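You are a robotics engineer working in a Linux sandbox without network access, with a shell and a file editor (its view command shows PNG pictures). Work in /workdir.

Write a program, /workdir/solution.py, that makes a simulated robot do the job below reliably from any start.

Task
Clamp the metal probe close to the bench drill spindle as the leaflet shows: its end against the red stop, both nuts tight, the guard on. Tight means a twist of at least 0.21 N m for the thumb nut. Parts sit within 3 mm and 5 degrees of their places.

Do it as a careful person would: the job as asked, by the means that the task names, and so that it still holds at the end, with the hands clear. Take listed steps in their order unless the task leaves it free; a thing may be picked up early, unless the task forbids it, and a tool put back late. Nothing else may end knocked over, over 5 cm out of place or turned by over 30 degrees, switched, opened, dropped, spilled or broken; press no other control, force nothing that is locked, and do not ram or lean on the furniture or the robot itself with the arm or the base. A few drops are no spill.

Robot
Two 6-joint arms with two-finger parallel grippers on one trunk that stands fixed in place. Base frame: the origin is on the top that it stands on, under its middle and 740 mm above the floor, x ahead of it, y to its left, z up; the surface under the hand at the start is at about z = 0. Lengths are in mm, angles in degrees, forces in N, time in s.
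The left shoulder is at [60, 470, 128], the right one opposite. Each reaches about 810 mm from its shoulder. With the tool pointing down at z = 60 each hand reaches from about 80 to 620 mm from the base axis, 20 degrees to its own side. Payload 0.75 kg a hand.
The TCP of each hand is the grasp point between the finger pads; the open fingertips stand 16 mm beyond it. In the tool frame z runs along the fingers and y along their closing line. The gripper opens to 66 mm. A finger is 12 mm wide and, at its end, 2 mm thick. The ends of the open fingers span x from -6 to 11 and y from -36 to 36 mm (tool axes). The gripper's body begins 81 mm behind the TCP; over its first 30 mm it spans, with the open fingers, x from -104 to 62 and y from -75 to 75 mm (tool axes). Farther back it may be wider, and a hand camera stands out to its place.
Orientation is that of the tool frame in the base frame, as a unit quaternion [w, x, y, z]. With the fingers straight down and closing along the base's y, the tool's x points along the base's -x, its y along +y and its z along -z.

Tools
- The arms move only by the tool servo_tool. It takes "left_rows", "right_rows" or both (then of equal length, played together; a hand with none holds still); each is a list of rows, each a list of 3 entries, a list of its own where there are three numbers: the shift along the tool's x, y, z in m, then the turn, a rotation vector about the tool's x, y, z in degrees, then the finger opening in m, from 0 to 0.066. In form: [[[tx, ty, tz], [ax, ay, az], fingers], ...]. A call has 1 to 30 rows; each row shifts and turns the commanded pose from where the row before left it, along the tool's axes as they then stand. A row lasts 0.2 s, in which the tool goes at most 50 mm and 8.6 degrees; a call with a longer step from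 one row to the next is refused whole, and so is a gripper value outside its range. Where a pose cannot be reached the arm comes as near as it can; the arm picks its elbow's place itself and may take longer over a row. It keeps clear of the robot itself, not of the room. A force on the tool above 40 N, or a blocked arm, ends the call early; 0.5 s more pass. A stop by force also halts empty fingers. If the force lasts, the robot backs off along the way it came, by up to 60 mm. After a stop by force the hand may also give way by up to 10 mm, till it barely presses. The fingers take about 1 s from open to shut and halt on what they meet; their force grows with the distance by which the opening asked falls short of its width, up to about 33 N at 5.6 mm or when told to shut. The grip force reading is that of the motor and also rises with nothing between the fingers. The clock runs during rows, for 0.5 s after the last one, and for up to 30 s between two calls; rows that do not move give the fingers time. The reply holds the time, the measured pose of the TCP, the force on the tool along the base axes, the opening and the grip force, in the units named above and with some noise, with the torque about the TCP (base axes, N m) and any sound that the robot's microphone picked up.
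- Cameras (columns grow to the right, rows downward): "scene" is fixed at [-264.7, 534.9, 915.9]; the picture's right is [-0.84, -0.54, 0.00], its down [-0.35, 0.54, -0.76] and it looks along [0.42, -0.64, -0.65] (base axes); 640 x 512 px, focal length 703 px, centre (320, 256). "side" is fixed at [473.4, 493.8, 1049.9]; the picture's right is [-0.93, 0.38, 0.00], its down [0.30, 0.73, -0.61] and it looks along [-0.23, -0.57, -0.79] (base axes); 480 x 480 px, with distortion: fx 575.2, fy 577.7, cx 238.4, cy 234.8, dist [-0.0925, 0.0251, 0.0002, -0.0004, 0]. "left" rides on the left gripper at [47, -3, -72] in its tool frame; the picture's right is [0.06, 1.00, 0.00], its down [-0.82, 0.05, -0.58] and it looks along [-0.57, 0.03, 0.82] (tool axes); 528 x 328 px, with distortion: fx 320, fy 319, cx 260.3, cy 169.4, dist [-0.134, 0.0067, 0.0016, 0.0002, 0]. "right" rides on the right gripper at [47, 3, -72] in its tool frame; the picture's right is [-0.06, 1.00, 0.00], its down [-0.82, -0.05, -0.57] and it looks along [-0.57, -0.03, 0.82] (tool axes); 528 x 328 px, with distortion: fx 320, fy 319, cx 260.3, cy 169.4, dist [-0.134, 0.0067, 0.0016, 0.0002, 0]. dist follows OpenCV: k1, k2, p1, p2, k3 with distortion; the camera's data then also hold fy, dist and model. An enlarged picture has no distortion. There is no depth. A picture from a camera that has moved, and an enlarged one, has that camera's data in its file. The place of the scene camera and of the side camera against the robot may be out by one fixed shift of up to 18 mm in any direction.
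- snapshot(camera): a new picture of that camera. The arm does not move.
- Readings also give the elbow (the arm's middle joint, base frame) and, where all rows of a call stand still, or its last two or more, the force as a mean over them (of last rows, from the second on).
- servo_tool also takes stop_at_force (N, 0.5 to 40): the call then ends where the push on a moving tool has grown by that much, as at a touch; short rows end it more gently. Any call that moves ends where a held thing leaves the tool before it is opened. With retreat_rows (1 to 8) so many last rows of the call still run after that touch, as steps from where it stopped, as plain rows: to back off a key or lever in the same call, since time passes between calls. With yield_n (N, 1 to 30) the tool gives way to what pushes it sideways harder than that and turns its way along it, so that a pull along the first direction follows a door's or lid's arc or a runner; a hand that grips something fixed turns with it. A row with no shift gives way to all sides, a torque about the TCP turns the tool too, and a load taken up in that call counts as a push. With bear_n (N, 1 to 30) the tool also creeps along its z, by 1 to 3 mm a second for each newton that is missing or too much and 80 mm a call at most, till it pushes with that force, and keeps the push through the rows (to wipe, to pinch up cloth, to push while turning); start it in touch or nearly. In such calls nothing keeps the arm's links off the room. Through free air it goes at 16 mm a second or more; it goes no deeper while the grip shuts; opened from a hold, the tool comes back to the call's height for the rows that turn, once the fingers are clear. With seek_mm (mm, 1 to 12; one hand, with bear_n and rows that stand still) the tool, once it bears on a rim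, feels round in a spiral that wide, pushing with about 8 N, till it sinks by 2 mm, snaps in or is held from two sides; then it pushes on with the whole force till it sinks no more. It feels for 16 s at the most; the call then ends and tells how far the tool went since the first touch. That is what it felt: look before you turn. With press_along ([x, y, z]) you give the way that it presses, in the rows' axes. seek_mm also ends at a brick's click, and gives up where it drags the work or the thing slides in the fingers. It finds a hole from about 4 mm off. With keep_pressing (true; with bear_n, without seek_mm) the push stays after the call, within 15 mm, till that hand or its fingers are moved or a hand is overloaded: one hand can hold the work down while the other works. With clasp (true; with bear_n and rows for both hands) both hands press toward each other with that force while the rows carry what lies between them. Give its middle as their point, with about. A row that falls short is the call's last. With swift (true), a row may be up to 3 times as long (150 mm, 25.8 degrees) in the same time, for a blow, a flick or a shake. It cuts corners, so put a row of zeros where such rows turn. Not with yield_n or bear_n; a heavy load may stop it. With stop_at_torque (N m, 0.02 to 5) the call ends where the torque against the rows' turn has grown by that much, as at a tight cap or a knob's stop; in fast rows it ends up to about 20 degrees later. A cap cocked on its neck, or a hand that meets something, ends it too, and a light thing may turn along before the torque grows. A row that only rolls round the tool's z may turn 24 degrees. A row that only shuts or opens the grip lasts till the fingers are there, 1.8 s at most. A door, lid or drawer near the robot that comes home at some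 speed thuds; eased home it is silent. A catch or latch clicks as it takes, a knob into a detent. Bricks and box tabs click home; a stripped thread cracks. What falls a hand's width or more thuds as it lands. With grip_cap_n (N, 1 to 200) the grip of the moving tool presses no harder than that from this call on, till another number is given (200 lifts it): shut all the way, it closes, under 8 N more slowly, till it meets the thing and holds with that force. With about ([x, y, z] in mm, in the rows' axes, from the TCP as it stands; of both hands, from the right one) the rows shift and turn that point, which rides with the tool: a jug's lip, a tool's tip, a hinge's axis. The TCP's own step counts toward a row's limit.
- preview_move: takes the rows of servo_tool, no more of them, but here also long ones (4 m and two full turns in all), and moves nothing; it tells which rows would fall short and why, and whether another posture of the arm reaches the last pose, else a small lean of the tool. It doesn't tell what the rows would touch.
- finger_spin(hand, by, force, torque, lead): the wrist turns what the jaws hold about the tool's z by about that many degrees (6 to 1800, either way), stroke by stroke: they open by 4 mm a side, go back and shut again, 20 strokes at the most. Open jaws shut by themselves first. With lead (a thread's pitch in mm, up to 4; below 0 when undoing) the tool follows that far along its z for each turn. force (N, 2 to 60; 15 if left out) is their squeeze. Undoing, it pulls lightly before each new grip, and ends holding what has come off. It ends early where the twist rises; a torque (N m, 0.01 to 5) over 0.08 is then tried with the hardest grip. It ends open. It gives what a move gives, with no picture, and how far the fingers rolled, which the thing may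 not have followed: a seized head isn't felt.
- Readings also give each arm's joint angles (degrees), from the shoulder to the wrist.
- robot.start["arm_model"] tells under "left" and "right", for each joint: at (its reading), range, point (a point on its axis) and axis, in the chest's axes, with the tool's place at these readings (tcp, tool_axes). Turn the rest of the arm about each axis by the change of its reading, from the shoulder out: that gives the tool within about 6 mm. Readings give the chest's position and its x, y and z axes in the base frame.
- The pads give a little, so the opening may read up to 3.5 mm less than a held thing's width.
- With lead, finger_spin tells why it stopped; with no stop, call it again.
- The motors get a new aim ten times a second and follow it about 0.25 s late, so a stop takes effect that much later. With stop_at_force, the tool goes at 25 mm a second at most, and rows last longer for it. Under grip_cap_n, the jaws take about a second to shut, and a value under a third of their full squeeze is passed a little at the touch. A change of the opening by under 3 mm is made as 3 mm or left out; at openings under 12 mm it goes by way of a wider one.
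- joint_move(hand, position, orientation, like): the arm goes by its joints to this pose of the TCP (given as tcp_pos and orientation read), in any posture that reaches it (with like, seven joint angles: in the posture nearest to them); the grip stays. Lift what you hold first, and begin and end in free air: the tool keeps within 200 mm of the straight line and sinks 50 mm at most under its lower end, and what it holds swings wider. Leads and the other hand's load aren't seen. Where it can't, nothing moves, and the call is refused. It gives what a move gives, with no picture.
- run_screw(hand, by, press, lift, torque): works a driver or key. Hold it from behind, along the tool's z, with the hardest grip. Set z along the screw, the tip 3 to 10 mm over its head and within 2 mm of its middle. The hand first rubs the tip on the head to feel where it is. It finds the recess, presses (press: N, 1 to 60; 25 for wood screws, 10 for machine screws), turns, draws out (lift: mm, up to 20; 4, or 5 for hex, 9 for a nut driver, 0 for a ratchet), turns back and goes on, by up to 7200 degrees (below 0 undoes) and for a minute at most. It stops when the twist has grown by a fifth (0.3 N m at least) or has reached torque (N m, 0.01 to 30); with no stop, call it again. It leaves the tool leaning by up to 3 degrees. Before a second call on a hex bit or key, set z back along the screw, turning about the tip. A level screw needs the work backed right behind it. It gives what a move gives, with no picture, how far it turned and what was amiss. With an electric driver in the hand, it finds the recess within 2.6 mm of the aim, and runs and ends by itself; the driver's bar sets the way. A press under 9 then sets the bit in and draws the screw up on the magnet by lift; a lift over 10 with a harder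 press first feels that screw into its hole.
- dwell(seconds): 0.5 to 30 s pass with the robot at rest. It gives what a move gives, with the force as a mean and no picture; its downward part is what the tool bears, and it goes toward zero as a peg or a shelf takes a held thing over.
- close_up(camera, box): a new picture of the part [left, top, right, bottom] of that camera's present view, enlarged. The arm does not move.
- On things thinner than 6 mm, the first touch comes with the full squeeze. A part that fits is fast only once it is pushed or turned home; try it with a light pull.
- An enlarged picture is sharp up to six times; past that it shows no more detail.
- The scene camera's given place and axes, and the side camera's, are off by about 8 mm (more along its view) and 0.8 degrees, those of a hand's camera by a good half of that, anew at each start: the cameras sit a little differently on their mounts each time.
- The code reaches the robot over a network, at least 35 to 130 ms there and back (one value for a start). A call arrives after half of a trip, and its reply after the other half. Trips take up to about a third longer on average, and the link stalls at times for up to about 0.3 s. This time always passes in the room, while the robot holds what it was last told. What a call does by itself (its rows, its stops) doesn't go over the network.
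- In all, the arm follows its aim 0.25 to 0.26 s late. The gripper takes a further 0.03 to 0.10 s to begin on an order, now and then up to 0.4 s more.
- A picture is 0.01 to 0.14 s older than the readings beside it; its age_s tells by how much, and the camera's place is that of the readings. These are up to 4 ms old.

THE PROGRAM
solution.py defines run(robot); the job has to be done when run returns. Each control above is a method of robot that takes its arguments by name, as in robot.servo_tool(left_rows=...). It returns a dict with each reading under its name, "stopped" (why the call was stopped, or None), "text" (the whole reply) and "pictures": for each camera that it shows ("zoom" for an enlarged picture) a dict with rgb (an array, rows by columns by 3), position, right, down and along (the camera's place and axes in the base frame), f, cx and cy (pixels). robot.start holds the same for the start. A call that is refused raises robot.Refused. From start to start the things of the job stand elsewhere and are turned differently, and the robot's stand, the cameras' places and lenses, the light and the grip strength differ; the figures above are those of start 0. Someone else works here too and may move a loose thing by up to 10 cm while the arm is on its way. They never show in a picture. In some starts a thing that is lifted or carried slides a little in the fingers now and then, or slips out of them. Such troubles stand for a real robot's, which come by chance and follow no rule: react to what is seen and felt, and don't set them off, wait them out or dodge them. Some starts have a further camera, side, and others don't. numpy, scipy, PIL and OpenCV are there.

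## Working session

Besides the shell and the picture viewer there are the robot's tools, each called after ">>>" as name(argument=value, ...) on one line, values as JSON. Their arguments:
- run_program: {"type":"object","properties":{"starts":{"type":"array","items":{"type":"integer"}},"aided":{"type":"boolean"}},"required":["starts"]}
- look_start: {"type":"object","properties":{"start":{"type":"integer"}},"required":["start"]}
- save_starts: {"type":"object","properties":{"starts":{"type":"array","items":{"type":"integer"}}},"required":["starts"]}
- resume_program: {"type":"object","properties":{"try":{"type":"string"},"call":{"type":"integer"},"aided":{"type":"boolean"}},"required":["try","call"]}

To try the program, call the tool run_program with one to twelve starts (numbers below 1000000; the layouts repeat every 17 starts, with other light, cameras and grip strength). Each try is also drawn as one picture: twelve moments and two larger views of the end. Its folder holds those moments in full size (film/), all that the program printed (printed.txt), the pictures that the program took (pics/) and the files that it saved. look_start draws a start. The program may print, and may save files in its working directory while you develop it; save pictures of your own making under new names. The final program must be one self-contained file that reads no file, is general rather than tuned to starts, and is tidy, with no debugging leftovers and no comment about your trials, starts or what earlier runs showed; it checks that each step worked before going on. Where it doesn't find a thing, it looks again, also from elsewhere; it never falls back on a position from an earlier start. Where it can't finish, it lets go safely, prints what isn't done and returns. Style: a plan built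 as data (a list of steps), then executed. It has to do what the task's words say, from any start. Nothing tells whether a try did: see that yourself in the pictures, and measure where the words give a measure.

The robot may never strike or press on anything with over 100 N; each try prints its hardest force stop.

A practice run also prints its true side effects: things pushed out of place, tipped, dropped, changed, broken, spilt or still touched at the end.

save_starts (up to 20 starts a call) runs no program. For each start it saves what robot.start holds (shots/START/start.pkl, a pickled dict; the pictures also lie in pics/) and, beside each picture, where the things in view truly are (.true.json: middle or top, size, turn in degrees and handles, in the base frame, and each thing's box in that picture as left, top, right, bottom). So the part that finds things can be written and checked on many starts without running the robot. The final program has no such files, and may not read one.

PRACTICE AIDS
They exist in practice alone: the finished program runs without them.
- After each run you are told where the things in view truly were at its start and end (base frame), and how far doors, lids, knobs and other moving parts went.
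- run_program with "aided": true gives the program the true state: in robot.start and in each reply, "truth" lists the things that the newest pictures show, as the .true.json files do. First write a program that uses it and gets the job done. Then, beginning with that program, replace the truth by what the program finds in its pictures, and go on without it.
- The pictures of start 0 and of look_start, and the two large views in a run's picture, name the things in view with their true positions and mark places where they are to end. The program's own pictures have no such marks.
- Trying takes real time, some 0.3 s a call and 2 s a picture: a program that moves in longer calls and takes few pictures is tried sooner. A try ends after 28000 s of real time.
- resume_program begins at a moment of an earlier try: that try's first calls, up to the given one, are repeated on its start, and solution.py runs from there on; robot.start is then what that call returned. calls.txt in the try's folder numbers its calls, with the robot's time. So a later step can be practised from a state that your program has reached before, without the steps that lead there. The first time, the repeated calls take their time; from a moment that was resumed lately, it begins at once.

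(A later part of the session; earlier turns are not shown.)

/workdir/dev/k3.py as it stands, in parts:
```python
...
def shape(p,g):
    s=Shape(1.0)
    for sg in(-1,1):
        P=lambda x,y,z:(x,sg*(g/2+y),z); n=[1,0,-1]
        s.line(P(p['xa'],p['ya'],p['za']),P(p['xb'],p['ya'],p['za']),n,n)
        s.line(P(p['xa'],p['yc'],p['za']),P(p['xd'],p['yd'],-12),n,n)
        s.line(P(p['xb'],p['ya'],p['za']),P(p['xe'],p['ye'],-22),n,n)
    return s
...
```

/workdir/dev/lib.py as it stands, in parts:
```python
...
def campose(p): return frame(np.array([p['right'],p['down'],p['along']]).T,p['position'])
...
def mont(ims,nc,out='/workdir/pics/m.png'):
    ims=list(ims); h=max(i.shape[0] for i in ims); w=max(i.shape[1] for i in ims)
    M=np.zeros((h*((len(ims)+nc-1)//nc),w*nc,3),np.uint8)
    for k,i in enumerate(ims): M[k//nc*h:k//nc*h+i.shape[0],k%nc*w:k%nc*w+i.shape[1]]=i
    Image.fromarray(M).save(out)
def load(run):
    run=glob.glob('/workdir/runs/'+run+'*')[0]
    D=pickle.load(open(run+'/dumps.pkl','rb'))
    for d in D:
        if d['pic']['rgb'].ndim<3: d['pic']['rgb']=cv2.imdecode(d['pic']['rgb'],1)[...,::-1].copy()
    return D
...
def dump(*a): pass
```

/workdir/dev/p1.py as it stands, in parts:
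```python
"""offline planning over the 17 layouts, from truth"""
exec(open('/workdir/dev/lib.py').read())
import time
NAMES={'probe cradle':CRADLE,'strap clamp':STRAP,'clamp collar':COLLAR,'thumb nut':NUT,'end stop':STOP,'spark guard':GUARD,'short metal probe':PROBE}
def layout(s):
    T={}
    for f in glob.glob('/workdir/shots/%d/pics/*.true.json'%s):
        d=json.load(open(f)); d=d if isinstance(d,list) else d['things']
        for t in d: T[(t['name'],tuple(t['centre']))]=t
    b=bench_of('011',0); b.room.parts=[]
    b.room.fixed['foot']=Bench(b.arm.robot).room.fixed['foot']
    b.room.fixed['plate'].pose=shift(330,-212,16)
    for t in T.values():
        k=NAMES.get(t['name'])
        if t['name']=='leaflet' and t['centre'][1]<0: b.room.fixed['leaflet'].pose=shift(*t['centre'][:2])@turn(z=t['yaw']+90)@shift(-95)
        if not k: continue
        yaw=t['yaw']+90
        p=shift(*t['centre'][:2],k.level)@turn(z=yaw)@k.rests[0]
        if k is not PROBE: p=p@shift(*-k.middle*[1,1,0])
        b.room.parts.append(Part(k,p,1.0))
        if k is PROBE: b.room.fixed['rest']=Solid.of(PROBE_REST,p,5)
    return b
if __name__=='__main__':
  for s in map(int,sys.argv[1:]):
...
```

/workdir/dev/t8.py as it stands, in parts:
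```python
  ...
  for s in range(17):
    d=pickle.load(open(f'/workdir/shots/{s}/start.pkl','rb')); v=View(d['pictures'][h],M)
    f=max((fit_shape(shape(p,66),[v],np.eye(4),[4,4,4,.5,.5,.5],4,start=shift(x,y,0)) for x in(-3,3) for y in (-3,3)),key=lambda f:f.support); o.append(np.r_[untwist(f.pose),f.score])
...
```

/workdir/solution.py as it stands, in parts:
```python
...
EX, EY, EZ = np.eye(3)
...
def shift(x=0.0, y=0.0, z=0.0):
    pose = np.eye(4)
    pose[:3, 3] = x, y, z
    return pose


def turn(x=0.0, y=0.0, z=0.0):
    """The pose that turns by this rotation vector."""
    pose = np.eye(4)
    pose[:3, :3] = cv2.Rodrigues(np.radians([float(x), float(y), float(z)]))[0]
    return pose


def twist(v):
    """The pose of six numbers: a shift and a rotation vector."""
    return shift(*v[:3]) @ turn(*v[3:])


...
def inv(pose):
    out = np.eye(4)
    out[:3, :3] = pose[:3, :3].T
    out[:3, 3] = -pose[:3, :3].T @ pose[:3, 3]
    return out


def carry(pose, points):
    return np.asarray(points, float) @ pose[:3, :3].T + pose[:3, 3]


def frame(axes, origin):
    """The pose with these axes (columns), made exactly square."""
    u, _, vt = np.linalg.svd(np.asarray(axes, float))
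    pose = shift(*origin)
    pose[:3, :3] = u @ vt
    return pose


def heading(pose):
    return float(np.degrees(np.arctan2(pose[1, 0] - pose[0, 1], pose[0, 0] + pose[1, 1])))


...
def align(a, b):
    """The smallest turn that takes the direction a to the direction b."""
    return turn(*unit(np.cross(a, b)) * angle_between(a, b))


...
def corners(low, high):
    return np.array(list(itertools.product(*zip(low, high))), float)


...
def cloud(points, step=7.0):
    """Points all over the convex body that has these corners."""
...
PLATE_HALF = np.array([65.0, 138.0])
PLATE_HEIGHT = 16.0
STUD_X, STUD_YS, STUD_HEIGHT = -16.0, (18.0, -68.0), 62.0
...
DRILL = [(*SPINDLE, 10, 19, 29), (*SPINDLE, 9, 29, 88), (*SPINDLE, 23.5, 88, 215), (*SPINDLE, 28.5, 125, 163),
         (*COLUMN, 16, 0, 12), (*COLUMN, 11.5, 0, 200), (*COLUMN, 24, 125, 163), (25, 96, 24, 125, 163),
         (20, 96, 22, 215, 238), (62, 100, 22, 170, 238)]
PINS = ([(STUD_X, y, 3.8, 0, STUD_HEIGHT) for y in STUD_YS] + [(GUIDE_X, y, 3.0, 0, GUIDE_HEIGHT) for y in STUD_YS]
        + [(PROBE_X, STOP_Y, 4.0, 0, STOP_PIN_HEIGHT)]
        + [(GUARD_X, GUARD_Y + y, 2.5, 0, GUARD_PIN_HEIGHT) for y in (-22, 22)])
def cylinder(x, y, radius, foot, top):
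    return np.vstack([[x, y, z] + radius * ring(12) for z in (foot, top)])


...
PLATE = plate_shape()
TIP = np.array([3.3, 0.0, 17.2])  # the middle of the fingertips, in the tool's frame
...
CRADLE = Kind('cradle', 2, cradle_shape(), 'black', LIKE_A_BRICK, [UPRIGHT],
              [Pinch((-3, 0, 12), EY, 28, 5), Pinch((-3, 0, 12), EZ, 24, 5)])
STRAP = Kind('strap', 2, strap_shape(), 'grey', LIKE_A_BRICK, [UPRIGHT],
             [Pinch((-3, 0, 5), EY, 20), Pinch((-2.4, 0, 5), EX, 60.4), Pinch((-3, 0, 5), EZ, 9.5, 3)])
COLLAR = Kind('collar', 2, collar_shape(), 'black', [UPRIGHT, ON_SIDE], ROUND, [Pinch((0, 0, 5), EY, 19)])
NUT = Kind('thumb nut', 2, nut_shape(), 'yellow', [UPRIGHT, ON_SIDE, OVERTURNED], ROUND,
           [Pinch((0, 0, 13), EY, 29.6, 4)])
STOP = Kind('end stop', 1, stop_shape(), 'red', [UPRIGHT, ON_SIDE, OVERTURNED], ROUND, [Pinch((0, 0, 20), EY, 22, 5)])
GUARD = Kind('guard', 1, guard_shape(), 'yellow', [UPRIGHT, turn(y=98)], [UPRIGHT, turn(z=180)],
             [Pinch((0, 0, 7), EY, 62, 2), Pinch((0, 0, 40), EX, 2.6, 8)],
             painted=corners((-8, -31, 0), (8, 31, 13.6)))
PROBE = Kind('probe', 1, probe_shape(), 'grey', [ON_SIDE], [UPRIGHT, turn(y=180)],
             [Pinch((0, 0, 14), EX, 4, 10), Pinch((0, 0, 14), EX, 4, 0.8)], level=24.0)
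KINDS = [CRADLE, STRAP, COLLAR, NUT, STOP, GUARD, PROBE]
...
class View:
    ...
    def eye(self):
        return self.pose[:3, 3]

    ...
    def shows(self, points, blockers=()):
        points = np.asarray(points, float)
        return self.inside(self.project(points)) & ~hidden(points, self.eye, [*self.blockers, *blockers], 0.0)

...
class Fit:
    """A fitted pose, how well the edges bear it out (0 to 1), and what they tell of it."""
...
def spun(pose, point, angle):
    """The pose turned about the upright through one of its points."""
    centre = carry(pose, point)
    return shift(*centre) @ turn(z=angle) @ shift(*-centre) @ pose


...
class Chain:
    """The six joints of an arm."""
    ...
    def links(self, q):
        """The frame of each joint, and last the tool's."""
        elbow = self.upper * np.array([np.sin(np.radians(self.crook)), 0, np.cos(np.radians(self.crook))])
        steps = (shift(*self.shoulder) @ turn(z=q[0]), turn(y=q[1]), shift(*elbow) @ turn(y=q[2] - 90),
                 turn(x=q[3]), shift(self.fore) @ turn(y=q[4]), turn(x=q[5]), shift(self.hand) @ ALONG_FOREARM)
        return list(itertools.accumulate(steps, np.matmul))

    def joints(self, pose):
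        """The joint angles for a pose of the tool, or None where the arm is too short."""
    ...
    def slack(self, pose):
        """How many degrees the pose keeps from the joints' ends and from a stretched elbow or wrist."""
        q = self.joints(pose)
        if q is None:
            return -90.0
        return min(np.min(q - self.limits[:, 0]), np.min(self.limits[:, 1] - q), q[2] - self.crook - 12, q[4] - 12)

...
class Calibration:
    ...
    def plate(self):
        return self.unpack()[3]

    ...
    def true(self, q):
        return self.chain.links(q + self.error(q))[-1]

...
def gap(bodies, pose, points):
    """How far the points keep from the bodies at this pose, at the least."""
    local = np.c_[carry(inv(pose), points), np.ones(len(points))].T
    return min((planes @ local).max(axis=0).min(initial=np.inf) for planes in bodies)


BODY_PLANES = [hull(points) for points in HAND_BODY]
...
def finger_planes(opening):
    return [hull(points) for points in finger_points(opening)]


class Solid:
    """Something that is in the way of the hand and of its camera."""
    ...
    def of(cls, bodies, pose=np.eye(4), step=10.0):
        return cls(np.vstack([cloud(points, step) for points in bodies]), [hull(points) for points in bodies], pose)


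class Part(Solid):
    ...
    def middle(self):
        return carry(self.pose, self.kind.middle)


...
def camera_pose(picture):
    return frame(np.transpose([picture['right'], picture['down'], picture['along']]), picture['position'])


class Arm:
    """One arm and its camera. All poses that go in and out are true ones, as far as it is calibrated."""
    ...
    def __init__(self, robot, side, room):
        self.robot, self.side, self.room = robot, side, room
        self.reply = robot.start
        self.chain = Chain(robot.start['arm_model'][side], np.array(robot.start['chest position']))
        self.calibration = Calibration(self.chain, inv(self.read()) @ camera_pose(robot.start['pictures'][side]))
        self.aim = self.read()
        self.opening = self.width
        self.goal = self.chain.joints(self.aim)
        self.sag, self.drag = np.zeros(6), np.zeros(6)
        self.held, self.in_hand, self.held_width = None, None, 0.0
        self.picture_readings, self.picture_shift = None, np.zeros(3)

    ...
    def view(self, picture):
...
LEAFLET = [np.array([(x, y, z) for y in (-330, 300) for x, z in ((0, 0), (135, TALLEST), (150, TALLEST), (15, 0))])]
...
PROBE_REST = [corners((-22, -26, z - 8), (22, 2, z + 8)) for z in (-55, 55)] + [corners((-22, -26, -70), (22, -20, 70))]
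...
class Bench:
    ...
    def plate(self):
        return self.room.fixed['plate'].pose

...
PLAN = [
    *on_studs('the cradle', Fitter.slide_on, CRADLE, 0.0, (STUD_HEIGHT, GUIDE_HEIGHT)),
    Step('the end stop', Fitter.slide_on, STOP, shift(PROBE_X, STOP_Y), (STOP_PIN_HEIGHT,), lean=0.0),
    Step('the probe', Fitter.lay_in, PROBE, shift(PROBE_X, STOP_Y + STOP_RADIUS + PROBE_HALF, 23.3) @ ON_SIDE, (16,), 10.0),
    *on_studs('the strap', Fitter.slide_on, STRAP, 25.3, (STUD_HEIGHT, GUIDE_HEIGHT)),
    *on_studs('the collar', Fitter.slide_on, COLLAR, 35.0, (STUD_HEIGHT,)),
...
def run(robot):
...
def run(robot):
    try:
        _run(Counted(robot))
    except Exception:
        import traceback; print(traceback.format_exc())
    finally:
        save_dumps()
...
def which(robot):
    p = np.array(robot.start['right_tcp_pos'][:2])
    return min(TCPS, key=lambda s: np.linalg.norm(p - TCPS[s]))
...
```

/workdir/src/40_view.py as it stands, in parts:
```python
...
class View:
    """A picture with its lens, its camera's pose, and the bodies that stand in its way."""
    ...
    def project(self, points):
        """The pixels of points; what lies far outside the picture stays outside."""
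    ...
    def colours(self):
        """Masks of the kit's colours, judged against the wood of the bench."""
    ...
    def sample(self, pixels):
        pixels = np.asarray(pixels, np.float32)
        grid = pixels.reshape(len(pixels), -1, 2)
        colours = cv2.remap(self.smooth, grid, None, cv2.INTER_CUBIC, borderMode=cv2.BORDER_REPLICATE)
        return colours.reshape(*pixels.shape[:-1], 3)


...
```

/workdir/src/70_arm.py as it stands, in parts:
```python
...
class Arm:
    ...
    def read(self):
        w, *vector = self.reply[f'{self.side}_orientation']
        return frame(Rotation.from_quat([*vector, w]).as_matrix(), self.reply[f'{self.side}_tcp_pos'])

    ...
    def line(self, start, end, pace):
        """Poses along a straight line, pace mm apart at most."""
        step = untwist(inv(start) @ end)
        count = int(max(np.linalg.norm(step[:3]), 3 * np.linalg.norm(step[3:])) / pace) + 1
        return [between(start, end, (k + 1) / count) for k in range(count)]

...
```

```bash
cd /workdir; cat src/40_view.py src/45_find.py; grep -n "^def \|^class \|    def " src/20_shape.py
```

```text
# --------------------------------------------------------------------------- seeing


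class View:
    """A picture with its lens, its camera's pose, and the bodies that stand in its way."""

    def __init__(self, picture, pose, blockers=()):
        self.picture = picture
        self.rgb = np.asarray(picture['rgb'], np.float32)
        self.smooth = cv2.GaussianBlur(self.rgb, (0, 0), 0.7)
        self.size = np.array(self.rgb.shape[1::-1])
        self.focal = np.array([picture['f'], picture.get('fy', picture['f'])], float)
        self.centre = np.array([picture['cx'], picture['cy']], float) - 0.5
        self.dist = np.array(picture.get('dist', np.zeros(5)), float)
        self.pose = pose
        self.blockers = list(blockers)

    @property
    def eye(self):
        return self.pose[:3, 3]

    def project(self, points):
        """The pixels of points; what lies far outside the picture stays outside."""
        local = (np.asarray(points, float) - self.eye) @ self.pose[:3, :3]
        depth = np.maximum(local[..., 2], 1e-3)
        x, y = local[..., 0] / depth, local[..., 1] / depth
        r2 = np.minimum(x * x + y * y, 1.8)
        k1, k2, p1, p2, k3 = self.dist
        gain = 1 + r2 * (k1 + r2 * (k2 + r2 * k3))
        bent = np.stack([x * gain + 2 * p1 * x * y + p2 * (r2 + 2 * x * x),
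                         y * gain + 2 * p2 * x * y + p1 * (r2 + 2 * y * y)], axis=-1)
        return np.clip(bent, -50, 50) * self.focal + self.centre

    def ground(self, pixels, height):
        """Where the rays through pixels meet the level of this height; rays that rise end far off."""
        bent = (np.asarray(pixels, float) - self.centre) / self.focal
        flat = cv2.undistortPoints(bent.reshape(-1, 1, 2), np.eye(3), self.dist).reshape(bent.shape)
        rays = flat @ self.pose[:3, :2].T + self.pose[:3, 2]
        return self.eye + rays * (height - self.eye[2]) / np.minimum(rays[..., 2:], -0.02)

    def grid(self, step):
        return np.stack(np.meshgrid(*(np.arange(step / 2, n, step) for n in self.size)), axis=-1)

    def colours(self):
        """Masks of the kit's colours, judged against the wood of the bench."""
        r, g, b = np.log(self.smooth + 4).transpose(2, 0, 1)
        warm, red, bright = r - b, r - g, (r + g + b) / 3
        wood = (warm > 0.5) & (warm < 1.3) & (red > 0.17) & (red < 0.5) & (r > 4.2)
        usual = [np.median(v[wood]) for v in (warm, red, bright)] if wood.mean() > 0.01 else (0.8, 0.27, 4.6)
        warm, red, bright = warm - usual[0], red - usual[1], bright - usual[2]
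        return {'black': (bright < -0.85) & (warm < 0.2), 'grey': (warm < -0.4 * usual[0]) & (bright > -0.6),
                'red': red > 0.65, 'yellow': (warm > 0.55) & (red < 0.65)}

    def inside(self, pixels, margin=2.0):
        return np.all((pixels > margin) & (pixels < self.size - 1 - margin), axis=-1)

    def shows(self, points, blockers=()):
        points = np.asarray(points, float)
        return self.inside(self.project(points)) & ~hidden(points, self.eye, [*self.blockers, *blockers], 0.0)

    def sample(self, pixels):
        pixels = np.asarray(pixels, np.float32)
        grid = pixels.reshape(len(pixels), -1, 2)
        colours = cv2.remap(self.smooth, grid, None, cv2.INTER_CUBIC, borderMode=cv2.BORDER_REPLICATE)
        return colours.reshape(*pixels.shape[:-1], 3)


class Edges:
    """The edges that a view shows near those of a shape at a supposed pose."""

    STEP = 0.5
    CHOICES = 4

    def __init__(self, view, shape, pose, reach, blockers=()):
        self.view = view
        points, along, weight = shape.outline(carry(inv(pose), view.eye))
        keep = view.shows(carry(pose, points), blockers)
        self.points, along, self.weight = points[keep], along[keep], weight[keep]
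        if not keep.any():
            return
        placed = carry(pose, self.points)
        self.pixels = view.project(placed)
        self.scale = view.focal[0] / np.linalg.norm(placed - view.eye, axis=1)
        run = view.project(carry(pose, self.points + 0.05 * along)) - self.pixels
        self.weight = self.weight * np.clip(np.linalg.norm(run, axis=1) / (0.03 * self.scale), 0, 1)
        run = unit(run)
        self.normal = run[:, ::-1] * [1, -1]
        span = float(np.clip(reach * np.median(self.scale), 3.0, 70.0))
        offsets = np.arange(-span - 1, span + 1.01, self.STEP)
        rays = self.pixels[:, None] + offsets[None, :, None] * self.normal[:, None]
        profile = sum(view.sample(rays + k * run[:, None]) for k in (-1.5, 0, 1.5)) / 3
        slope = np.linalg.norm(ndimage.gaussian_filter1d(profile, 1.2, axis=1, order=1), axis=2) / self.STEP
        level = ndimage.gaussian_filter1d(profile.mean(axis=2), 8, axis=1)
        contrast = slope / (level + 40) * view.inside(rays, 0.5)
        middle = slope[:, 1:-1]
        peaks = np.where((middle > slope[:, :-2]) & (middle >= slope[:, 2:]), contrast[:, 1:-1], 0.0)
        near = np.exp(-0.5 * (offsets[1:-1] / span) ** 2)
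        best = np.argsort(-peaks * near, axis=1)[:, :self.CHOICES]
        rows = np.arange(len(best))[:, None]
        left, top, right = (slope[rows, best + k] for k in range(3))
        fine = 0.5 * (left - right) / np.minimum(left - 2 * top + right, -1e-6)
        self.offsets = offsets[best + 1] + self.STEP * np.clip(fine, -1, 1)
        strength = np.maximum(peaks[rows, best] - 0.008, 0.0)
        self.strength = strength / (strength + 0.04)

    def position(self, pose):
        """How far across its edge each point has gone at this pose, in pixels."""
        return np.einsum('ij,ij->i', self.view.project(carry(pose, self.points)) - self.pixels, self.normal)

    def match(self, pose, blur):
        """Each point's miss, in pixels, and the trust in it, with so many mm allowed."""
        miss = self.offsets - self.position(pose)[:, None]
        width = np.maximum(blur * self.scale, 0.7)[:, None]
        trust = self.strength * np.exp(-0.5 * (miss / width) ** 2)
        rows, best = np.arange(len(miss)), trust.argmax(axis=1)
        return miss[rows, best], trust[rows, best] * self.weight


class Fit:
    """A fitted pose, how well the edges bear it out (0 to 1), and what they tell of it."""

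    def __init__(self, pose, score=0.0, support=0.0, information=np.zeros((6, 6))):
        self.pose, self.score, self.support, self.information = pose, score, support, information


def fit_shape(shape, views, guess, doubt, reach=4.0, blockers=(), start=None):
    """Fit a shape to the edges in the views. Doubt is that of the guess, along and about its axes."""
    doubt = np.asarray(doubt, float)
    prior = np.diag(doubt ** -2.0) if doubt.ndim == 1 else np.linalg.inv(doubt)
    nudges = [twist(0.01 * v) for v in np.eye(6)]
    pose = guess if start is None else start
    reaches = [reach / 2 ** k for k in range(8) if k == 0 or reach / 2 ** k > 0.35]
    for span in [reach, *reaches]:
        found = [Edges(view, shape, pose, 2 * span, blockers) for view in views]
        found = [edges for edges in found if len(edges.points)]
        if not found:
            return Fit(pose)
        slopes = [np.stack([edges.position(pose @ n) / 0.01 for n in nudges], axis=1) for edges in found]
        for blur in (span, 0.8 * span, 0.6 * span, 0.5 * span):
            information, pull = np.zeros((6, 6)), np.zeros(6)
            for edges, slope in zip(found, slopes):
                miss, trust = edges.match(pose, blur)
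                trust = trust / (1.0 + (edges.scale * max(0.25, blur)) ** 2)
                information += slope.T @ (slope * trust[:, None])
                pull += slope.T @ (miss * trust)
            pose = pose @ twist(np.linalg.solve(information + prior, pull - prior @ untwist(inv(guess) @ pose)))
    support = sum(edges.match(pose, 0.3)[1].sum() for edges in found)
    return Fit(pose, support / max(sum(edges.weight.sum() for edges in found), 1e-9), support, information)


# --------------------------------------------------------------------------- finding things

BENCH = np.array([(-20.0, -620.0), (560.0, 230.0)])  # the corners of the part of the bench that is searched
LYING = [4, 4, 1, 1, 1, 8]  # the doubt in the pose of a thing that lies on the bench, in the bench's axes


def in_axes(doubt, axes):
    """The spread that this doubt along and about other axes has in a thing's own; axes: its pose in those."""
    both = np.kron(np.eye(2), axes[:3, :3])
    return both.T @ np.diag(np.square(doubt)) @ both


def best_fit(shape, views, guesses, doubt, reach, blockers=()):
    fits = [fit_shape(shape, views, guess, in_axes(doubt, guess), reach, blockers) for guess in guesses]
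    return max(fits, key=lambda fit: fit.score * fit.support)


def match_outline(signs, inside, rim):
    """The best score (up to 2) and place of a patch that is of the colour inside and not on its rim."""
    kernel = (inside / max(inside.sum(), 1) - rim / max(rim.sum(), 1)).astype(np.float32)
    scores = cv2.filter2D(signs, -1, kernel, borderType=cv2.BORDER_CONSTANT)
    row, column = np.unravel_index(scores.argmax(), scores.shape)
    return float(scores[row, column]), row, column


def find_plate(view):
    """The plate's fit in a view, with no idea of where it stands."""
    step = 4.0
    xs, ys = (np.arange(low, high, step) for low, high in BENCH.T)
    points = np.stack([*np.meshgrid(xs, ys, indexing='ij'), np.full((len(xs), len(ys)), PLATE_HEIGHT)], axis=-1)
    columns, rows = np.clip(view.project(points).round().astype(int), 0, view.size - 1).transpose(2, 0, 1)
    seen = view.shows(points.reshape(-1, 3)).reshape(rows.shape)
    signs = (seen * np.where(view.colours['grey'][rows, columns], 1, -1)).astype(np.float32)
    patch = np.stack(np.meshgrid(*[np.arange(-180, 181, step)] * 2, indexing='ij'), axis=-1)
    found = []
    for yaw in range(-90, 90, 3):
        out = (np.abs(patch @ turn(z=yaw)[:2, :2]) - PLATE_HALF).max(axis=-1)
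        found.append((*match_outline(signs, out < 0, (out > 0) & (out < 20)), yaw))
    _, i, j, yaw = max(found)
    guesses = [shift(xs[i], ys[j], PLATE_HEIGHT) @ turn(z=yaw + flip) for flip in (0, 180)]
    return max((best_fit(PLATE, [view], guesses, [25, 25, 20, 5, 5, 6], reach) for reach in (12, 6)),
               key=lambda fit: fit.support)


def open_pixels(view, blockers):
    """The mask of the pixels that show the searched part of the bench."""
    points = view.ground(view.grid(4), 1.0)
    free = np.all((points[..., :2] > BENCH[0]) & (points[..., :2] < BENCH[1]), axis=-1)
    free &= ~hidden(points.reshape(-1, 3), view.eye, [*view.blockers, *blockers], 1.0).reshape(free.shape)
    return cv2.resize(free.astype(np.uint8), tuple(view.size), interpolation=cv2.INTER_NEAREST) > 0


def silhouette(view, kind, pose):
    """The outline of a part's coloured body, in pixels."""
    return cv2.convexHull(view.project(carry(pose, kind.painted)).astype(np.float32))[:, 0]


def poses_for_blob(view, kind, signs, box, centre, level):
    """The poses in which a part of this kind would best fill a blob: score, pose, whether it is the usual."""
    left, top, width, height = box
    out = []
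    for number, rest in enumerate(kind.rests):
        rest = shift(z=max(level, kind.level)) @ rest
        middle = carry(rest, kind.painted).mean(axis=0)
        place = view.ground(centre, middle[2])
        spans = np.sort(np.ptp(carry(rest, kind.painted), axis=0)[:2])
        turns = [0] if kind.round and abs(rest[2, 2]) > 0.9 else np.arange(0, 180, min(12, 70 * spans[0] / spans[1]))
        found = []
        for yaw in turns:
            pose = shift(*place) @ turn(z=yaw) @ shift(*-middle) @ rest
            outline = silhouette(view, kind, pose) - centre
            if not 0.25 < width * height / max(np.prod(np.ptp(outline, axis=0)), 1) < 12:
                continue
            half = int(np.abs(outline).max()) + 5
            inside = np.zeros((2 * half + 1,) * 2, np.uint8)
            cv2.fillConvexPoly(inside, np.int32((outline + half) * 16), 1, shift=4)
            inside = cv2.erode(inside, np.ones((2, 2), np.uint8)) if inside.sum() > 150 * 9 else inside
            rim = cv2.dilate(inside, np.ones((7, 7), np.uint8)) - inside
            x, y = max(left - 8, 0), max(top - 8, 0)
            score, row, column = match_outline(signs[y:top + height + 8, x:left + width + 8], inside, rim)
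            found.append((score, shift(*view.ground((x + column, y + row), middle[2]) - place) @ pose))
        if found:
            out.append((*max(found, key=lambda item: item[0]), number == 0))
    return out


def find_parts(view, kinds, blockers, level=0.0):
    """All that look like parts of these kinds, lying on this level, as (merit, kind, pose)."""
    free = open_pixels(view, blockers)
    out = []
    for kind in kinds:
        mask = view.colours[kind.colour] & free
        signs = (free * np.where(mask, 1, -1)).astype(np.float32)
        _, _, boxes, centres = cv2.connectedComponentsWithStats(
            cv2.morphologyEx(mask.astype(np.uint8), cv2.MORPH_CLOSE, np.ones((3, 3), np.uint8)))
        for box, centre in zip(boxes[1:], centres[1:]):
            matches = poses_for_blob(view, kind, signs, box[:4], centre, level) if box[4] > 40 else []
            top = max([match[0] for match in matches], default=0.0)
            options = []
            for likeness, guess, usual in matches:
                if likeness > max(1.15, top - 0.2):
                    flips = (0,) if kind.round and abs(guess[2, 2]) > 0.9 else (0, 180)
                    fit = best_fit(kind.shape, [view], [spun(guess, kind.middle, a) for a in flips], LYING, 3.0, blockers)
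                    options.append((likeness * fit.score * (1.15 if usual else 1.0), kind, fit.pose))
            out += sorted(options, key=lambda option: -option[0])[:1]
    return sorted(out, key=lambda option: -option[0])


def find_leaflet(views, blockers, behind):
    """The pose of the middle of the leaflet's foot, which stands behind this x; or None."""
    feet = []
    for view in views:
        pixels = view.grid(4)
        points = view.ground(pixels, 0.0)
        mask = view.colours['grey'][2::4, 2::4] & (points[..., 0] > behind) & (points[..., 1] < BENCH[1, 1] - 200)
        mask &= ~hidden(points.reshape(-1, 3), view.eye, [*view.blockers, *blockers], 6.0).reshape(mask.shape)
        _, labels, boxes, _ = cv2.connectedComponentsWithStats(
            cv2.morphologyEx(mask.astype(np.uint8), cv2.MORPH_OPEN, np.ones((5, 5), np.uint8)))
        feet += [points[labels == k] for k in range(1, len(boxes)) if boxes[k, 4] > 500]
    if not feet:
        return None
    feet = np.vstack(feet)
    near = feet[feet[:, 0] < np.percentile(feet[:, 0], 0.5) + 60]
    middle = near.mean(axis=0)
    depth, yaw = max((np.percentile((near - middle) @ turn(z=yaw)[:3, 0], 1), yaw) for yaw in range(-15, 16))
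    return shift(*middle) @ turn(z=yaw) @ shift(depth - 4)


def spun(pose, point, angle):
    """The pose turned about the upright through one of its points."""
    centre = carry(pose, point)
    return shift(*centre) @ turn(z=angle) @ shift(*-centre) @ pose


4:def hull(points):
9:def corners(low, high):
13:def ring(count):
18:def cloud(points, step=7.0):
28:def moved(bodies, pose):
33:def hidden(points, eye, bodies, margin=-0.7):
47:class Shape:
53:    def __init__(self, step=1.5):
60:    def _add(self, points, along, face_a, face_b, crease, weight):
66:    def body(self, points):
71:    def line(self, a, b, face_a, face_b, crease=True, weight=1.0, step=None):
78:    def hole(self, centre, radius, chamfer=0.6, up=1.0):
86:    def box(self, low, high, crease=True, weight=1.0, step=None):
98:    def lathe(self, centre, profile, creases=(), weight=1.0):
113:    def outline(self, eye):
```

```bash
cd /workdir; cat > dev/mock.py <<'E'
"""logic test of solution.py with ideal sight and crude physics: mock.py LAYOUT [seed] [troubles]"""
import sys, json, glob, pickle, time, os, importlib.util
import numpy as np
spec = importlib.util.spec_from_file_location('S', os.environ.get('SOL', '/workdir/solution.py')); S = importlib.util.module_from_spec(spec); spec.loader.exec_module(S)
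globals().update({k: v for k, v in vars(S).items() if not k.startswith('__')})
NAMES = {'probe cradle': CRADLE, 'strap clamp': STRAP, 'clamp collar': COLLAR, 'thumb nut': NUT, 'end stop': STOP, 'spark guard': GUARD, 'short metal probe': PROBE}
INFO = np.diag([100, 100, 30, 300, 300, 300.])
class World:
    class Refused(Exception): pass
    def __init__(w, s, seed=0, troubles=''):
        w.rng = np.random.default_rng(seed); w.troubles = troubles
        T = {}
        for f in glob.glob('/workdir/shots/%d/pics/*.true.json' % s):
            for t in json.load(open(f))['things']: T[(t['name'], tuple(t['centre']))] = t
        w.start = pickle.load(open('/workdir/shots/%d/start.pkl' % s, 'rb'))
        w.plate = shift(330, -212, 16); w.parts = []; w.fixed = {}
        for t in T.values():
            k = NAMES.get(t['name'])
            if t['name'] == 'leaflet' and t['centre'][1] < 0: w.leaflet = shift(*t['centre'][:2]) @ turn(z=t['yaw'] + 90) @ shift(-95)
            if not k: continue
            p = shift(*t['centre'][:2], k.level) @ turn(z=t['yaw'] + 90) @ k.rests[0]
            if k is not PROBE: p = p @ shift(*-k.middle * [1, 1, 0])
            w.parts.append(Part(k, p, 1.0))
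            if k is PROBE: w.fixed['rest'] = Solid.of(PROBE_REST, p, 5)
        w.fixed['plate'] = Solid.of([cylinder(*b) for b in DRILL + PINS] + [corners((*-PLATE_HALF, -PLATE_HEIGHT), (*PLATE_HALF, 0))], w.plate, 6)
        w.fixed['leaflet'] = Solid.of(LEAFLET, w.leaflet, 14)
        w.chain = Chain(w.start['arm_model']['right'], np.array(w.start['chest position']))
        q = w.start['right_orientation']; w.aim = frame(Rotation.from_quat([*q[1:], q[0]]).as_matrix(), w.start['right_tcp_pos'])
        w.q = w.chain.joints(w.aim); w.width = 66.; w.clock = 0.; w.held = None; w.calls = 0; w.pics = 0
        w.mount = inv(w.aim) @ camera_pose(w.start['pictures']['right']); w.cpu = time.process_time(); w.worst = 99; w.tight = {}
    @property
    def tool(w): return w.chain.links(w.q)[-1]
    def reply(w, stopped=None, pictures=None):
        now = time.process_time(); w.clock += 0.1; w.calls += 1
        r = dict(w.start); t = w.tool; q = Rotation.from_matrix(t[:3, :3]).as_quat()
        r.update(clock=round(w.clock, 1), stopped=stopped, text='chest position' + ' ' * 200, right_tcp_pos=t[:3, 3].tolist(), right_orientation=[q[3], *q[:3]],
                 right_gripper_width=w.width, right_finger_force=30. if w.held else 0., pictures=pictures or {}, right_wrist_torque=[0, 0, getattr(w, 'torque', 0)])
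        return r
    def stud(w, part):
        p = (inv(w.plate) @ part.pose)[:3, 3]
        return next((y for y in STUD_YS if part.kind is NUT and np.hypot(p[0] - STUD_X, p[1] - y) < 2.5 and p[2] < STUD_HEIGHT), None)
    def fingers(w, want):
        if w.held and want > w.width + 1:
            part, w.held = w.held[0], None
            if w.stud(part) is None:
                local = inv(w.plate) @ part.pose
                goals = [w.plate @ st.goal @ sym for st in PLAN if st.kind is part.kind for sym in part.kind.symmetries]
                near = min(goals, key=lambda g: np.abs(g - part.pose).sum())
                if np.linalg.norm((near - part.pose)[:2, 3]) < 7 and (near - part.pose)[2, 3] > -30: part.pose = near
                else: w.land(part)
        if not w.held and want < w.width:
            for part in w.parts:
                local = carry(inv(w.tool) @ part.pose, part.kind.shape.points)
                inside = local[(np.abs(local[:, 0] - 3) < 12) & (local[:, 2] < 18.5) & (local[:, 2] > -20) & (np.abs(local[:, 1]) < w.width / 2 + 1)]
                if len(inside) > 3 and want < 60.5:
                    pinches = part.kind.pinches
                    if not part.kind.round:
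                        pin = max(pinches, key=lambda p: abs(part.pose[:3, :3] @ p.closing @ w.tool[:3, 1]))
                        c = part.pose[:3, :3] @ pin.closing; c = c * np.sign(c @ w.tool[:3, 1])
                        at = carry(part.pose, pin.point); part.pose = shift(*at) @ align(c, w.tool[:3, 1]) @ shift(*-at) @ part.pose
                    else: pin = pinches[0]
                    if want > pin.width: continue
                    if w.stud(part) is None: part.pose = shift(*-carry(inv(w.tool) @ part.pose, pin.point)[1] * w.tool[:3, 1]) @ part.pose
                    w.held, w.width = (part, inv(w.tool) @ part.pose), pin.width - 0.8
                    break
        if not w.held: w.width = want
    def land(w, part):
        best = max(part.kind.rests, key=lambda r: r[2, :3] @ part.pose[2, :3])
        at = part.middle; part.pose = shift(*at) @ align(part.pose[:3, :3] @ best[2, :3], EZ) @ shift(*-at) @ part.pose
        on = (np.abs(carry(inv(w.plate), at)[:2]) < PLATE_HALF).all()
        part.pose = shift(z=16 * on - carry(part.pose, part.kind.shape.points)[:, 2].min()) @ part.pose
    def servo_tool(w, right_rows, swift=False, stop_at_torque=None, **options):
        assert 1 <= len(right_rows) <= 30
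        k = 3 if swift else 1; stopped = None; w.torque = 0
        for t, r, f in right_rows:
            assert np.linalg.norm(t) <= 0.05 * k and np.linalg.norm(r) <= 8.6 * k and 0 <= f <= 0.066, (t, r, f)
            w.aim = w.aim @ twist(np.r_[np.array(t) * 1000, r]); w.clock += 0.2
            q = w.chain.joints(w.aim)
            if q is None or w.chain.slack(w.aim) < -1: print('MOCK: limit', q)
            if q is None: continue
            if not np.any(t) and not np.any(r): w.clock += min(abs(f * 1000 - w.width) / 66, 0 if w.held and f * 1000 < w.width else 1)
            before = w.tool
            w.q = np.clip(w.q, q - Arm.FRICTION, q + Arm.FRICTION); w.fingers(f * 1000)
            if w.held:
                part = w.held[0]; y = w.stud(part)
                if y is None: part.pose = w.tool @ w.held[1]
                else:
                    h = (inv(w.plate) @ part.pose)[2, 3] if y in w.tight else 61.
                    h += 1.25 * heading(w.tool @ inv(before)) / 360; w.tight[y] = h < 44
                    part.pose = w.plate @ shift(STUD_X, y, max(h, 44))
                    if h < 44:
                        w.torque = 0.5
                        if stop_at_torque: stopped = 'torque'; w.aim = w.tool; break
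                if 's' in w.troubles and y is None and w.rng.random() < 0.002 and w.tool[2, 3] > 50:
                    print('MOCK: drop', part.kind.name, part.middle); w.held = None; w.width = f * 1000; w.land(part); stopped = 'left the tool'; w.aim = w.tool; break
            elif 'm' in w.troubles and w.rng.random() < 0.002:
                part = w.parts[w.rng.integers(len(w.parts))]
                if part.middle[2] < 30 and not (np.abs(carry(inv(w.plate), part.middle)[:2]) < PLATE_HALF).all() and part.kind is not PROBE:
                    pose = shift(*w.rng.uniform(-70, 70, 2)) @ spun(part.pose, part.kind.middle, w.rng.uniform(-30, 30))
                    others = np.vstack([carry(o.pose, o.points) for o in [*w.parts, *w.fixed.values()] if o is not part])
                    if cKDTree(others).query(carry(pose, part.points))[0].min() > 10 and np.hypot(pose[0, 3] - 60, pose[1, 3] + 470) > 150:
                        print('MOCK: move', part.kind.name, part.middle, carry(pose, part.kind.middle)); part.pose = pose
            pts = np.vstack([carry(o.pose, o.points) for o in [*w.parts, *w.fixed.values()] if not (isinstance(o, Part) and np.linalg.norm(o.middle - carry(w.tool, TIP)) < 45)])
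            pts = pts[np.linalg.norm(pts - carry(w.tool, (0, 0, -80)), axis=1) < 200]
            g = min(gap(BODY_PLANES, w.tool, pts), gap(finger_planes(round(w.width)), w.tool, pts) + 2)
            if g < 1.5: print('MOCK: near', round(g, 1), carry(w.tool, TIP).round())
            w.worst = min(w.worst, g)
        w.clock += 0.5
        return w.reply(stopped)
    def picture(w):
        p = dict(w.start['pictures']['right']); c = w.tool @ w.mount; w.pics += 1
        p.update(position=c[:3, 3], right=c[:3, 0], down=c[:3, 1], along=c[:3, 2]); return p
    def snapshot(w, camera): return w.reply(pictures={camera: w.picture()})
    def close_up(w, camera, box): return w.reply(pictures={'zoom': w.picture()})
    def dwell(w, seconds): w.clock += seconds; return w.reply()
    def finger_spin(w, **k): return w.reply()
    def preview_move(w, **k): return dict(w.reply(), text='every row is in reach')
def patch(w):
    def fit_shape(shape, views, guess, doubt, reach=4., blockers=(), start=None):
        if shape is PLATE: return Fit(w.plate, .8, 500, INFO)
        kind = next((k for k in KINDS if k.shape is shape), None)
        if kind is None: return Fit(np.eye(4), .8, 500, INFO)
        poses = [p.pose @ sym for p in w.parts if p.kind is kind for sym in kind.symmetries]
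        pose = min(poses, key=lambda p: np.abs(carry(p, kind.cloud[::10]) - carry(guess, kind.cloud[::10])).mean())
        if kind.round: pose = pose @ turn(z=heading(inv(pose) @ guess))
        if np.linalg.norm(carry(pose, kind.middle) - carry(guess, kind.middle)) > 3 * reach + 4 or not views[0].shows(carry(pose, kind.cloud)).any(): return Fit(guess, .1, 10, INFO)
        return Fit(pose, .8, 300, INFO)
    def find_parts(view, kinds, blockers, level=0.):
        return [(1.2, p.kind, p.pose) for p in w.parts if p.kind in kinds and not (w.held and w.held[0] is p) and view.shows(carry(p.pose, p.kind.painted) + EZ, blockers).mean() > 0.7
                and abs(carry(p.pose, p.kind.shape.points)[:, 2].min() - max(level, p.kind.level)) < (30 if p.kind is PROBE else 3)]
    S.fit_shape, S.find_parts = fit_shape, find_parts
    S.find_plate = lambda view: Fit(w.plate, .8 * view.shows(w.plate[None, :3, 3])[0], 500, INFO)
    S.find_leaflet = lambda *a: w.leaflet
    S.dump = lambda *a: None; S.save_dumps = lambda: None
if __name__ == '__main__':
    os.chdir('/tmp'); w = World(int(sys.argv[1]), *([int(sys.argv[2])] + sys.argv[3:] if sys.argv[2:] else [])); patch(w)
    S.run(w)
    done = [min(np.linalg.norm(p.pose[:3, 3] - (w.plate @ st.goal)[:3, 3]) for p in w.parts if p.kind is st.kind) < 1 for st in PLAN]
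    print('RESULT', sys.argv[1:], ''.join('+' if d else '-' for d in done), 'clock', round(w.clock), 'calls', w.calls, 'pics', w.pics, 'cpu', round(time.process_time()), 'worst gap', round(w.worst, 1))
E
for s in 1 9; do python3 dev/mock.py $s > /tmp/m$s.txt 2>&1 & done; wait; for s in 1 9; do grep -v "settle\|plate\|turned" /tmp/m$s.txt | cut -c1-170 | tail -50; done
```

```text
  at grasp [-0.01 -0.14 -0.01 -0.02 -0.    0.06] [ 214.52 -398.36    5.  ]
  gripped 0.0 0.0 [-0.01 -0.14 -0.01 -0.02 -0.    0.06]
TROUBLE the fingers missed the strap
FAILED the fingers missed the strap

===== state 7 call 96 clock 124.0 real 9 cpu 10
===== the collar by the end stop
direct [ 285.  -383.     4.5] 35 0.0
  measure [ 285. -383.    0.    0.    0.  174.] 0.8 0.0
  measure [ 285. -383.    0.    0.    0.  174.] 0.8 0.0
  at grasp [-0.03 -0.05 -0.    0.01 -0.01 -0.01] [ 284.98 -383.06    4.98]
  gripped 18.2 30.0 [-0.03 -0.05 -0.    0.01 -0.01 -0.01]
  held [ 0.    0.18 -0.    0.01  0.02  0.  ] 0.8 width 18.2
  held [ 0.02  0.01 -0.01  0.   -0.   -0.  ] 0.8 width 18.2
  down 16.0 16.0 [  9.16  -0.02 -13.11   0.    -0.01  -0.  ] [0.5, -0.2, -0.6]
  down -4 -4.0 [-2.32 -0.01  3.27  0.   -0.01 -0.  ] [0.5, -0.2, -0.6]
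  result [0.01 0.   0.   0.   0.   0.  ] 0.8

===== state 9 call 119 clock 149.6 real 11 cpu 11
===== the thumb nut by the end stop
direct [ 361.  -409.     9.5] 35 0.0
  measure [ 361. -409.    0.    0.    0.  171.] 0.8 0.0
  measure [ 361. -409.    0.    0.    0.  171.] 0.8 0.0
  at grasp [-0.01 -0.01 -0.    0.   -0.   -0.  ] [ 361.35 -406.74    9.72]
  gripped 28.8 30.0 [-0.01 -0.01 -0.    0.   -0.   -0.  ]
  stroke 165 [39.09 23.24 93.43 -3.42 98.17 -5.34]
  held [-0.05 -0.06  0.07 -0.01  0.04 -0.  ] 0.8 width 28.8
  held [-0.   -0.01 -0.   -0.   -0.   -0.  ] 0.8 width 28.8
  on tip 11.0 [ 6.32 -0.17 -9.01  0.05  0.    0.01] [0.5, -0.2, -0.6]
  nut [-0.01  0.   16.43  0.    0.    0.  ] 0.8 []
  nut [-0.01  0.   14.14  0.    0.    0.  ] 0.8 []
  nut [-0.01  0.   11.84  0.    0.    0.  ] 0.8 []
  nut [-0.01  0.    9.55  0.    0.    0.  ] 0.8 []
  nut [-0.01  0.    7.26  0.    0.    0.  ] 0.8 []
  nut [-0.01  0.    4.97  0.    0.    0.  ] 0.8 []
  nut [-0.01  0.    2.68  0.    0.    0.  ] 0.8 []
  nut [-0.01  0.    0.39  0.    0.    0.  ] 0.8 []
STOP chest position                                                                                                                                                       
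  nut [-0.01  0.    0.    0.    0.    0.  ] 0.8 []
STOP chest position                                                                                                                                                       
MOCK: near -10.2 [ 313. -282.   69.]
MOCK: near -20.1 [ 314. -282.   69.]
  nut [-0.01  0.    0.    0.    0.    0.  ] 0.8 []
STOP chest position                                                                                                                                                       
MOCK: near -10.2 [ 313. -282.   69.]
MOCK: near -20.1 [ 314. -282.   69.]
  nut [-0.01  0.    0.    0.    0.    0.  ] 0.8 []

===== state 11 call 254 clock 450.2 real 15 cpu 16
RESULT ['1'] -------+-+- clock 450 calls 254 pics 82 cpu 16 worst gap -20.1
Traceback (most recent call last):
  File "/workdir/dev/mock.py", line 136, in <module>
    os.chdir('/tmp'); w = World(int(sys.argv[1]), *([int(sys.argv[2])] + sys.argv[3:] if sys.argv[2:] else [])); patch(w)
                          ~~~~~^^^^^^^^^^^^^^^^^^^^^^^^^^^^^^^^^^^^^^^^^^^^^^^^^^^^^^^^^^^^^^^^^^^^^^^^^^^^^^^^
  File "/workdir/dev/mock.py", line 26, in __init__
    w.fixed['leaflet'] = Solid.of(LEAFLET, w.leaflet, 14)
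                                           ^^^^^^^^^
AttributeError: 'World' object has no attribute 'leaflet'
```

```bash
cd /workdir; python3 - <<'E'
import json,glob
for s in range(17):
    T={}
    for f in glob.glob('shots/%d/pics/*.true.json'%s):
        for t in json.load(open(f))['things']: T[(t['name'],tuple(t['centre']))]=t
    print(s,[(t['centre'],t['yaw'],t['size']) for t in T.values() if t['name']=='leaflet'])
print(sorted({(t['name'],tuple(t['centre']),tuple(t['size'])) for t in T.values()}))
E
sed -n 1,46p src/20_shape.py
```

```text
0 []
1 [([524.0, -312.0, 133.0], -95.0, [420.0, 193.0, 265.0])]
2 []
3 []
4 []
5 []
6 []
7 []
8 []
9 []
10 []
11 []
12 []
13 []
14 []
15 []
16 []
[('clamp collar', (251.0, -405.0, 5.0), (19.0, 19.0, 9.0)), ('clamp collar', (311.0, -382.0, 5.0), (19.0, 19.0, 9.0)), ('cylinder barrel', (430.0, 485.0, 35.0), (38.0, 38.0, 70.0)), ('end stop', (222.0, -88.0, 18.0), (22.0, 22.0, 36.0)), ('knurled bolt', (401.0, 257.0, 67.0), (18.0, 18.0, 122.0)), ('probe cradle', (108.0, -121.0, 12.0), (28.0, 68.0, 24.0)), ('probe cradle', (173.0, 12.0, 12.0), (28.0, 68.0, 24.0)), ('rear head', (237.0, 479.0, 12.0), (58.0, 73.0, 24.0)), ('return spring', (245.0, 560.0, 20.0), (22.0, 21.0, 40.0)), ('short metal probe', (193.0, -263.0, 26.0), (180.0, 4.0, 4.0)), ('small probe rest', (193.0, -263.0, 14.0), (140.0, 44.0, 28.0)), ('spark guard', (326.0, -8.0, 29.0), (62.0, 16.0, 58.0)), ('strap clamp', (183.0, -400.0, 5.0), (20.0, 61.0, 12.0)), ('strap clamp', (203.0, -477.0, 5.0), (20.0, 61.0, 12.0)), ('thumb nut', (354.0, -408.0, 10.0), (30.0, 30.0, 19.0)), ('thumb nut', (373.0, -465.0, 10.0), (30.0, 30.0, 19.0))]
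# --------------------------------------------------------------------------- shapes


def hull(points):
    """A convex body as the planes that bound it."""
    return np.unique(np.round(ConvexHull(np.asarray(points, float)).equations, 5), axis=0)


def corners(low, high):
    return np.array(list(itertools.product(*zip(low, high))), float)


def ring(count):
    a = (np.arange(count) + 0.5) * 2 * np.pi / count
    return np.c_[np.cos(a), np.sin(a), np.zeros(count)]


def cloud(points, step=7.0):
    """Points all over the convex body that has these corners."""
    points = np.asarray(points, float)
    faces = points[ConvexHull(points).simplices]
    count = int(np.ptp(faces, axis=1).max() / step * 1.5) + 1
    shares = np.array([(i, j, count - i - j) for i in range(count + 1) for j in range(count + 1 - i)]) / count
    dense = np.vstack([points, np.einsum('sk,fkd->fsd', shares, faces).reshape(-1, 3)])
    return dense[np.unique(np.floor(dense / step), axis=0, return_index=True)[1]]


def moved(bodies, pose):
    back = inv(pose)
    return [planes @ back for planes in bodies]


def hidden(points, eye, bodies, margin=-0.7):
    """Which points lie behind one of the bodies, grown by margin, as seen from the eye."""
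    out = np.zeros(len(points), bool)
    for planes in bodies:
        start = planes[:, :3] @ eye + planes[:, 3] - margin
        slope = (points - eye) @ planes[:, :3].T
        slope[np.abs(slope) < 1e-9] = 1e-9
        cut = -start / slope
        enter = np.where(slope < 0, cut, 0.0).max(axis=1)
        leave = np.where(slope > 0, cut, 1.0).min(axis=1)
        out |= np.maximum(enter, 0.0) < np.minimum(leave, 1.0)
    return out
```

```bash
cd /workdir; cat > dev/lf.py <<'E'
exec(open('/workdir/dev/lib.py').read())
out={}; ims=[]
for s in range(17):
    st=pickle.load(open(f'/workdir/shots/{s}/start.pkl','rb'))
    vs=[View(st['pictures'][c],campose(st['pictures'][c])) for c in ('side','scene')]
    v=vs[0]
    xs,ys=np.arange(0,700,2.),np.arange(-700,300,2.)
    P=np.stack([*np.meshgrid(xs,ys,indexing='ij'),np.zeros((len(xs),len(ys)))],-1)
    im=np.clip(v.sample(v.project(P)),0,255).astype(np.uint8)[::-1,::-1].copy()
    for x in (400,450,500): cv2.line(im,(0,349-x//2),(20,349-x//2),(255,0,0))
    # foot line: first x where grey begins, per y
    g=v.colours['grey']; px=np.clip(v.project(P).round().astype(int),0,v.size-1); G=g[px[...,1],px[...,0]]
    pts=[]
    for j,y in enumerate(ys):
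        run=np.convolve(G[:,j],np.ones(12),'valid')>=11; run[:int(398/2)]=False
        if run.any() and -500<y<-130: pts.append((y,xs[run.argmax()]))
    pts=np.array(pts); A=np.c_[pts[:,0]+312,np.ones(len(pts))]; k=np.ones(len(pts),bool)
    for t in (30,10,5,4):
        c=np.linalg.lstsq(A[k],pts[k,1],rcond=None)[0]; k=np.abs(A@c-pts[:,1])<t
        if k.sum()<10:k[:]=True
    print(s,c.round(2),k.sum()); out[s]=(float(c[1]),-312.,float(-np.degrees(np.arctan(c[0]))))
    cv2.line(im,(int(499-(-500+700)/2),int(349-(c[0]*-188+c[1])/2)),(int(499-(-130+700)/2),int(349-(c[0]*182+c[1])/2)),(0,255,0))
    cv2.putText(im,str(s),(5,20),0,.7,(255,255,0),2); ims.append(im[:300,100:])
json.dump(out,open('/workdir/dev/leaflets.json','w'))
mont(ims,4)
E
python3 dev/lf.py
```

```text
0 [ -0.01 479.07] 184
1 [  0.08 425.41] 116
2 [ -0.01 450.76] 182
3 [ -0.2  423.11] 52
4 [  0.02 469.35] 128
5 [ -0.02 470.29] 180
6 [ -0.03 478.02] 183
7 [ -0.05 462.08] 180
8 [  0.   479.16] 180
9 [ -0.08 470.95] 179
10 [ -0.33 447.92] 30
11 [ -0.09 404.58] 32
12 [  0.   398.44] 165
13 [ -0.33 443.87] 25
14 [ -0.14 446.19] 184
15 [ -0.14 432.81] 183
16 [ -0.06 457.64] 184
```

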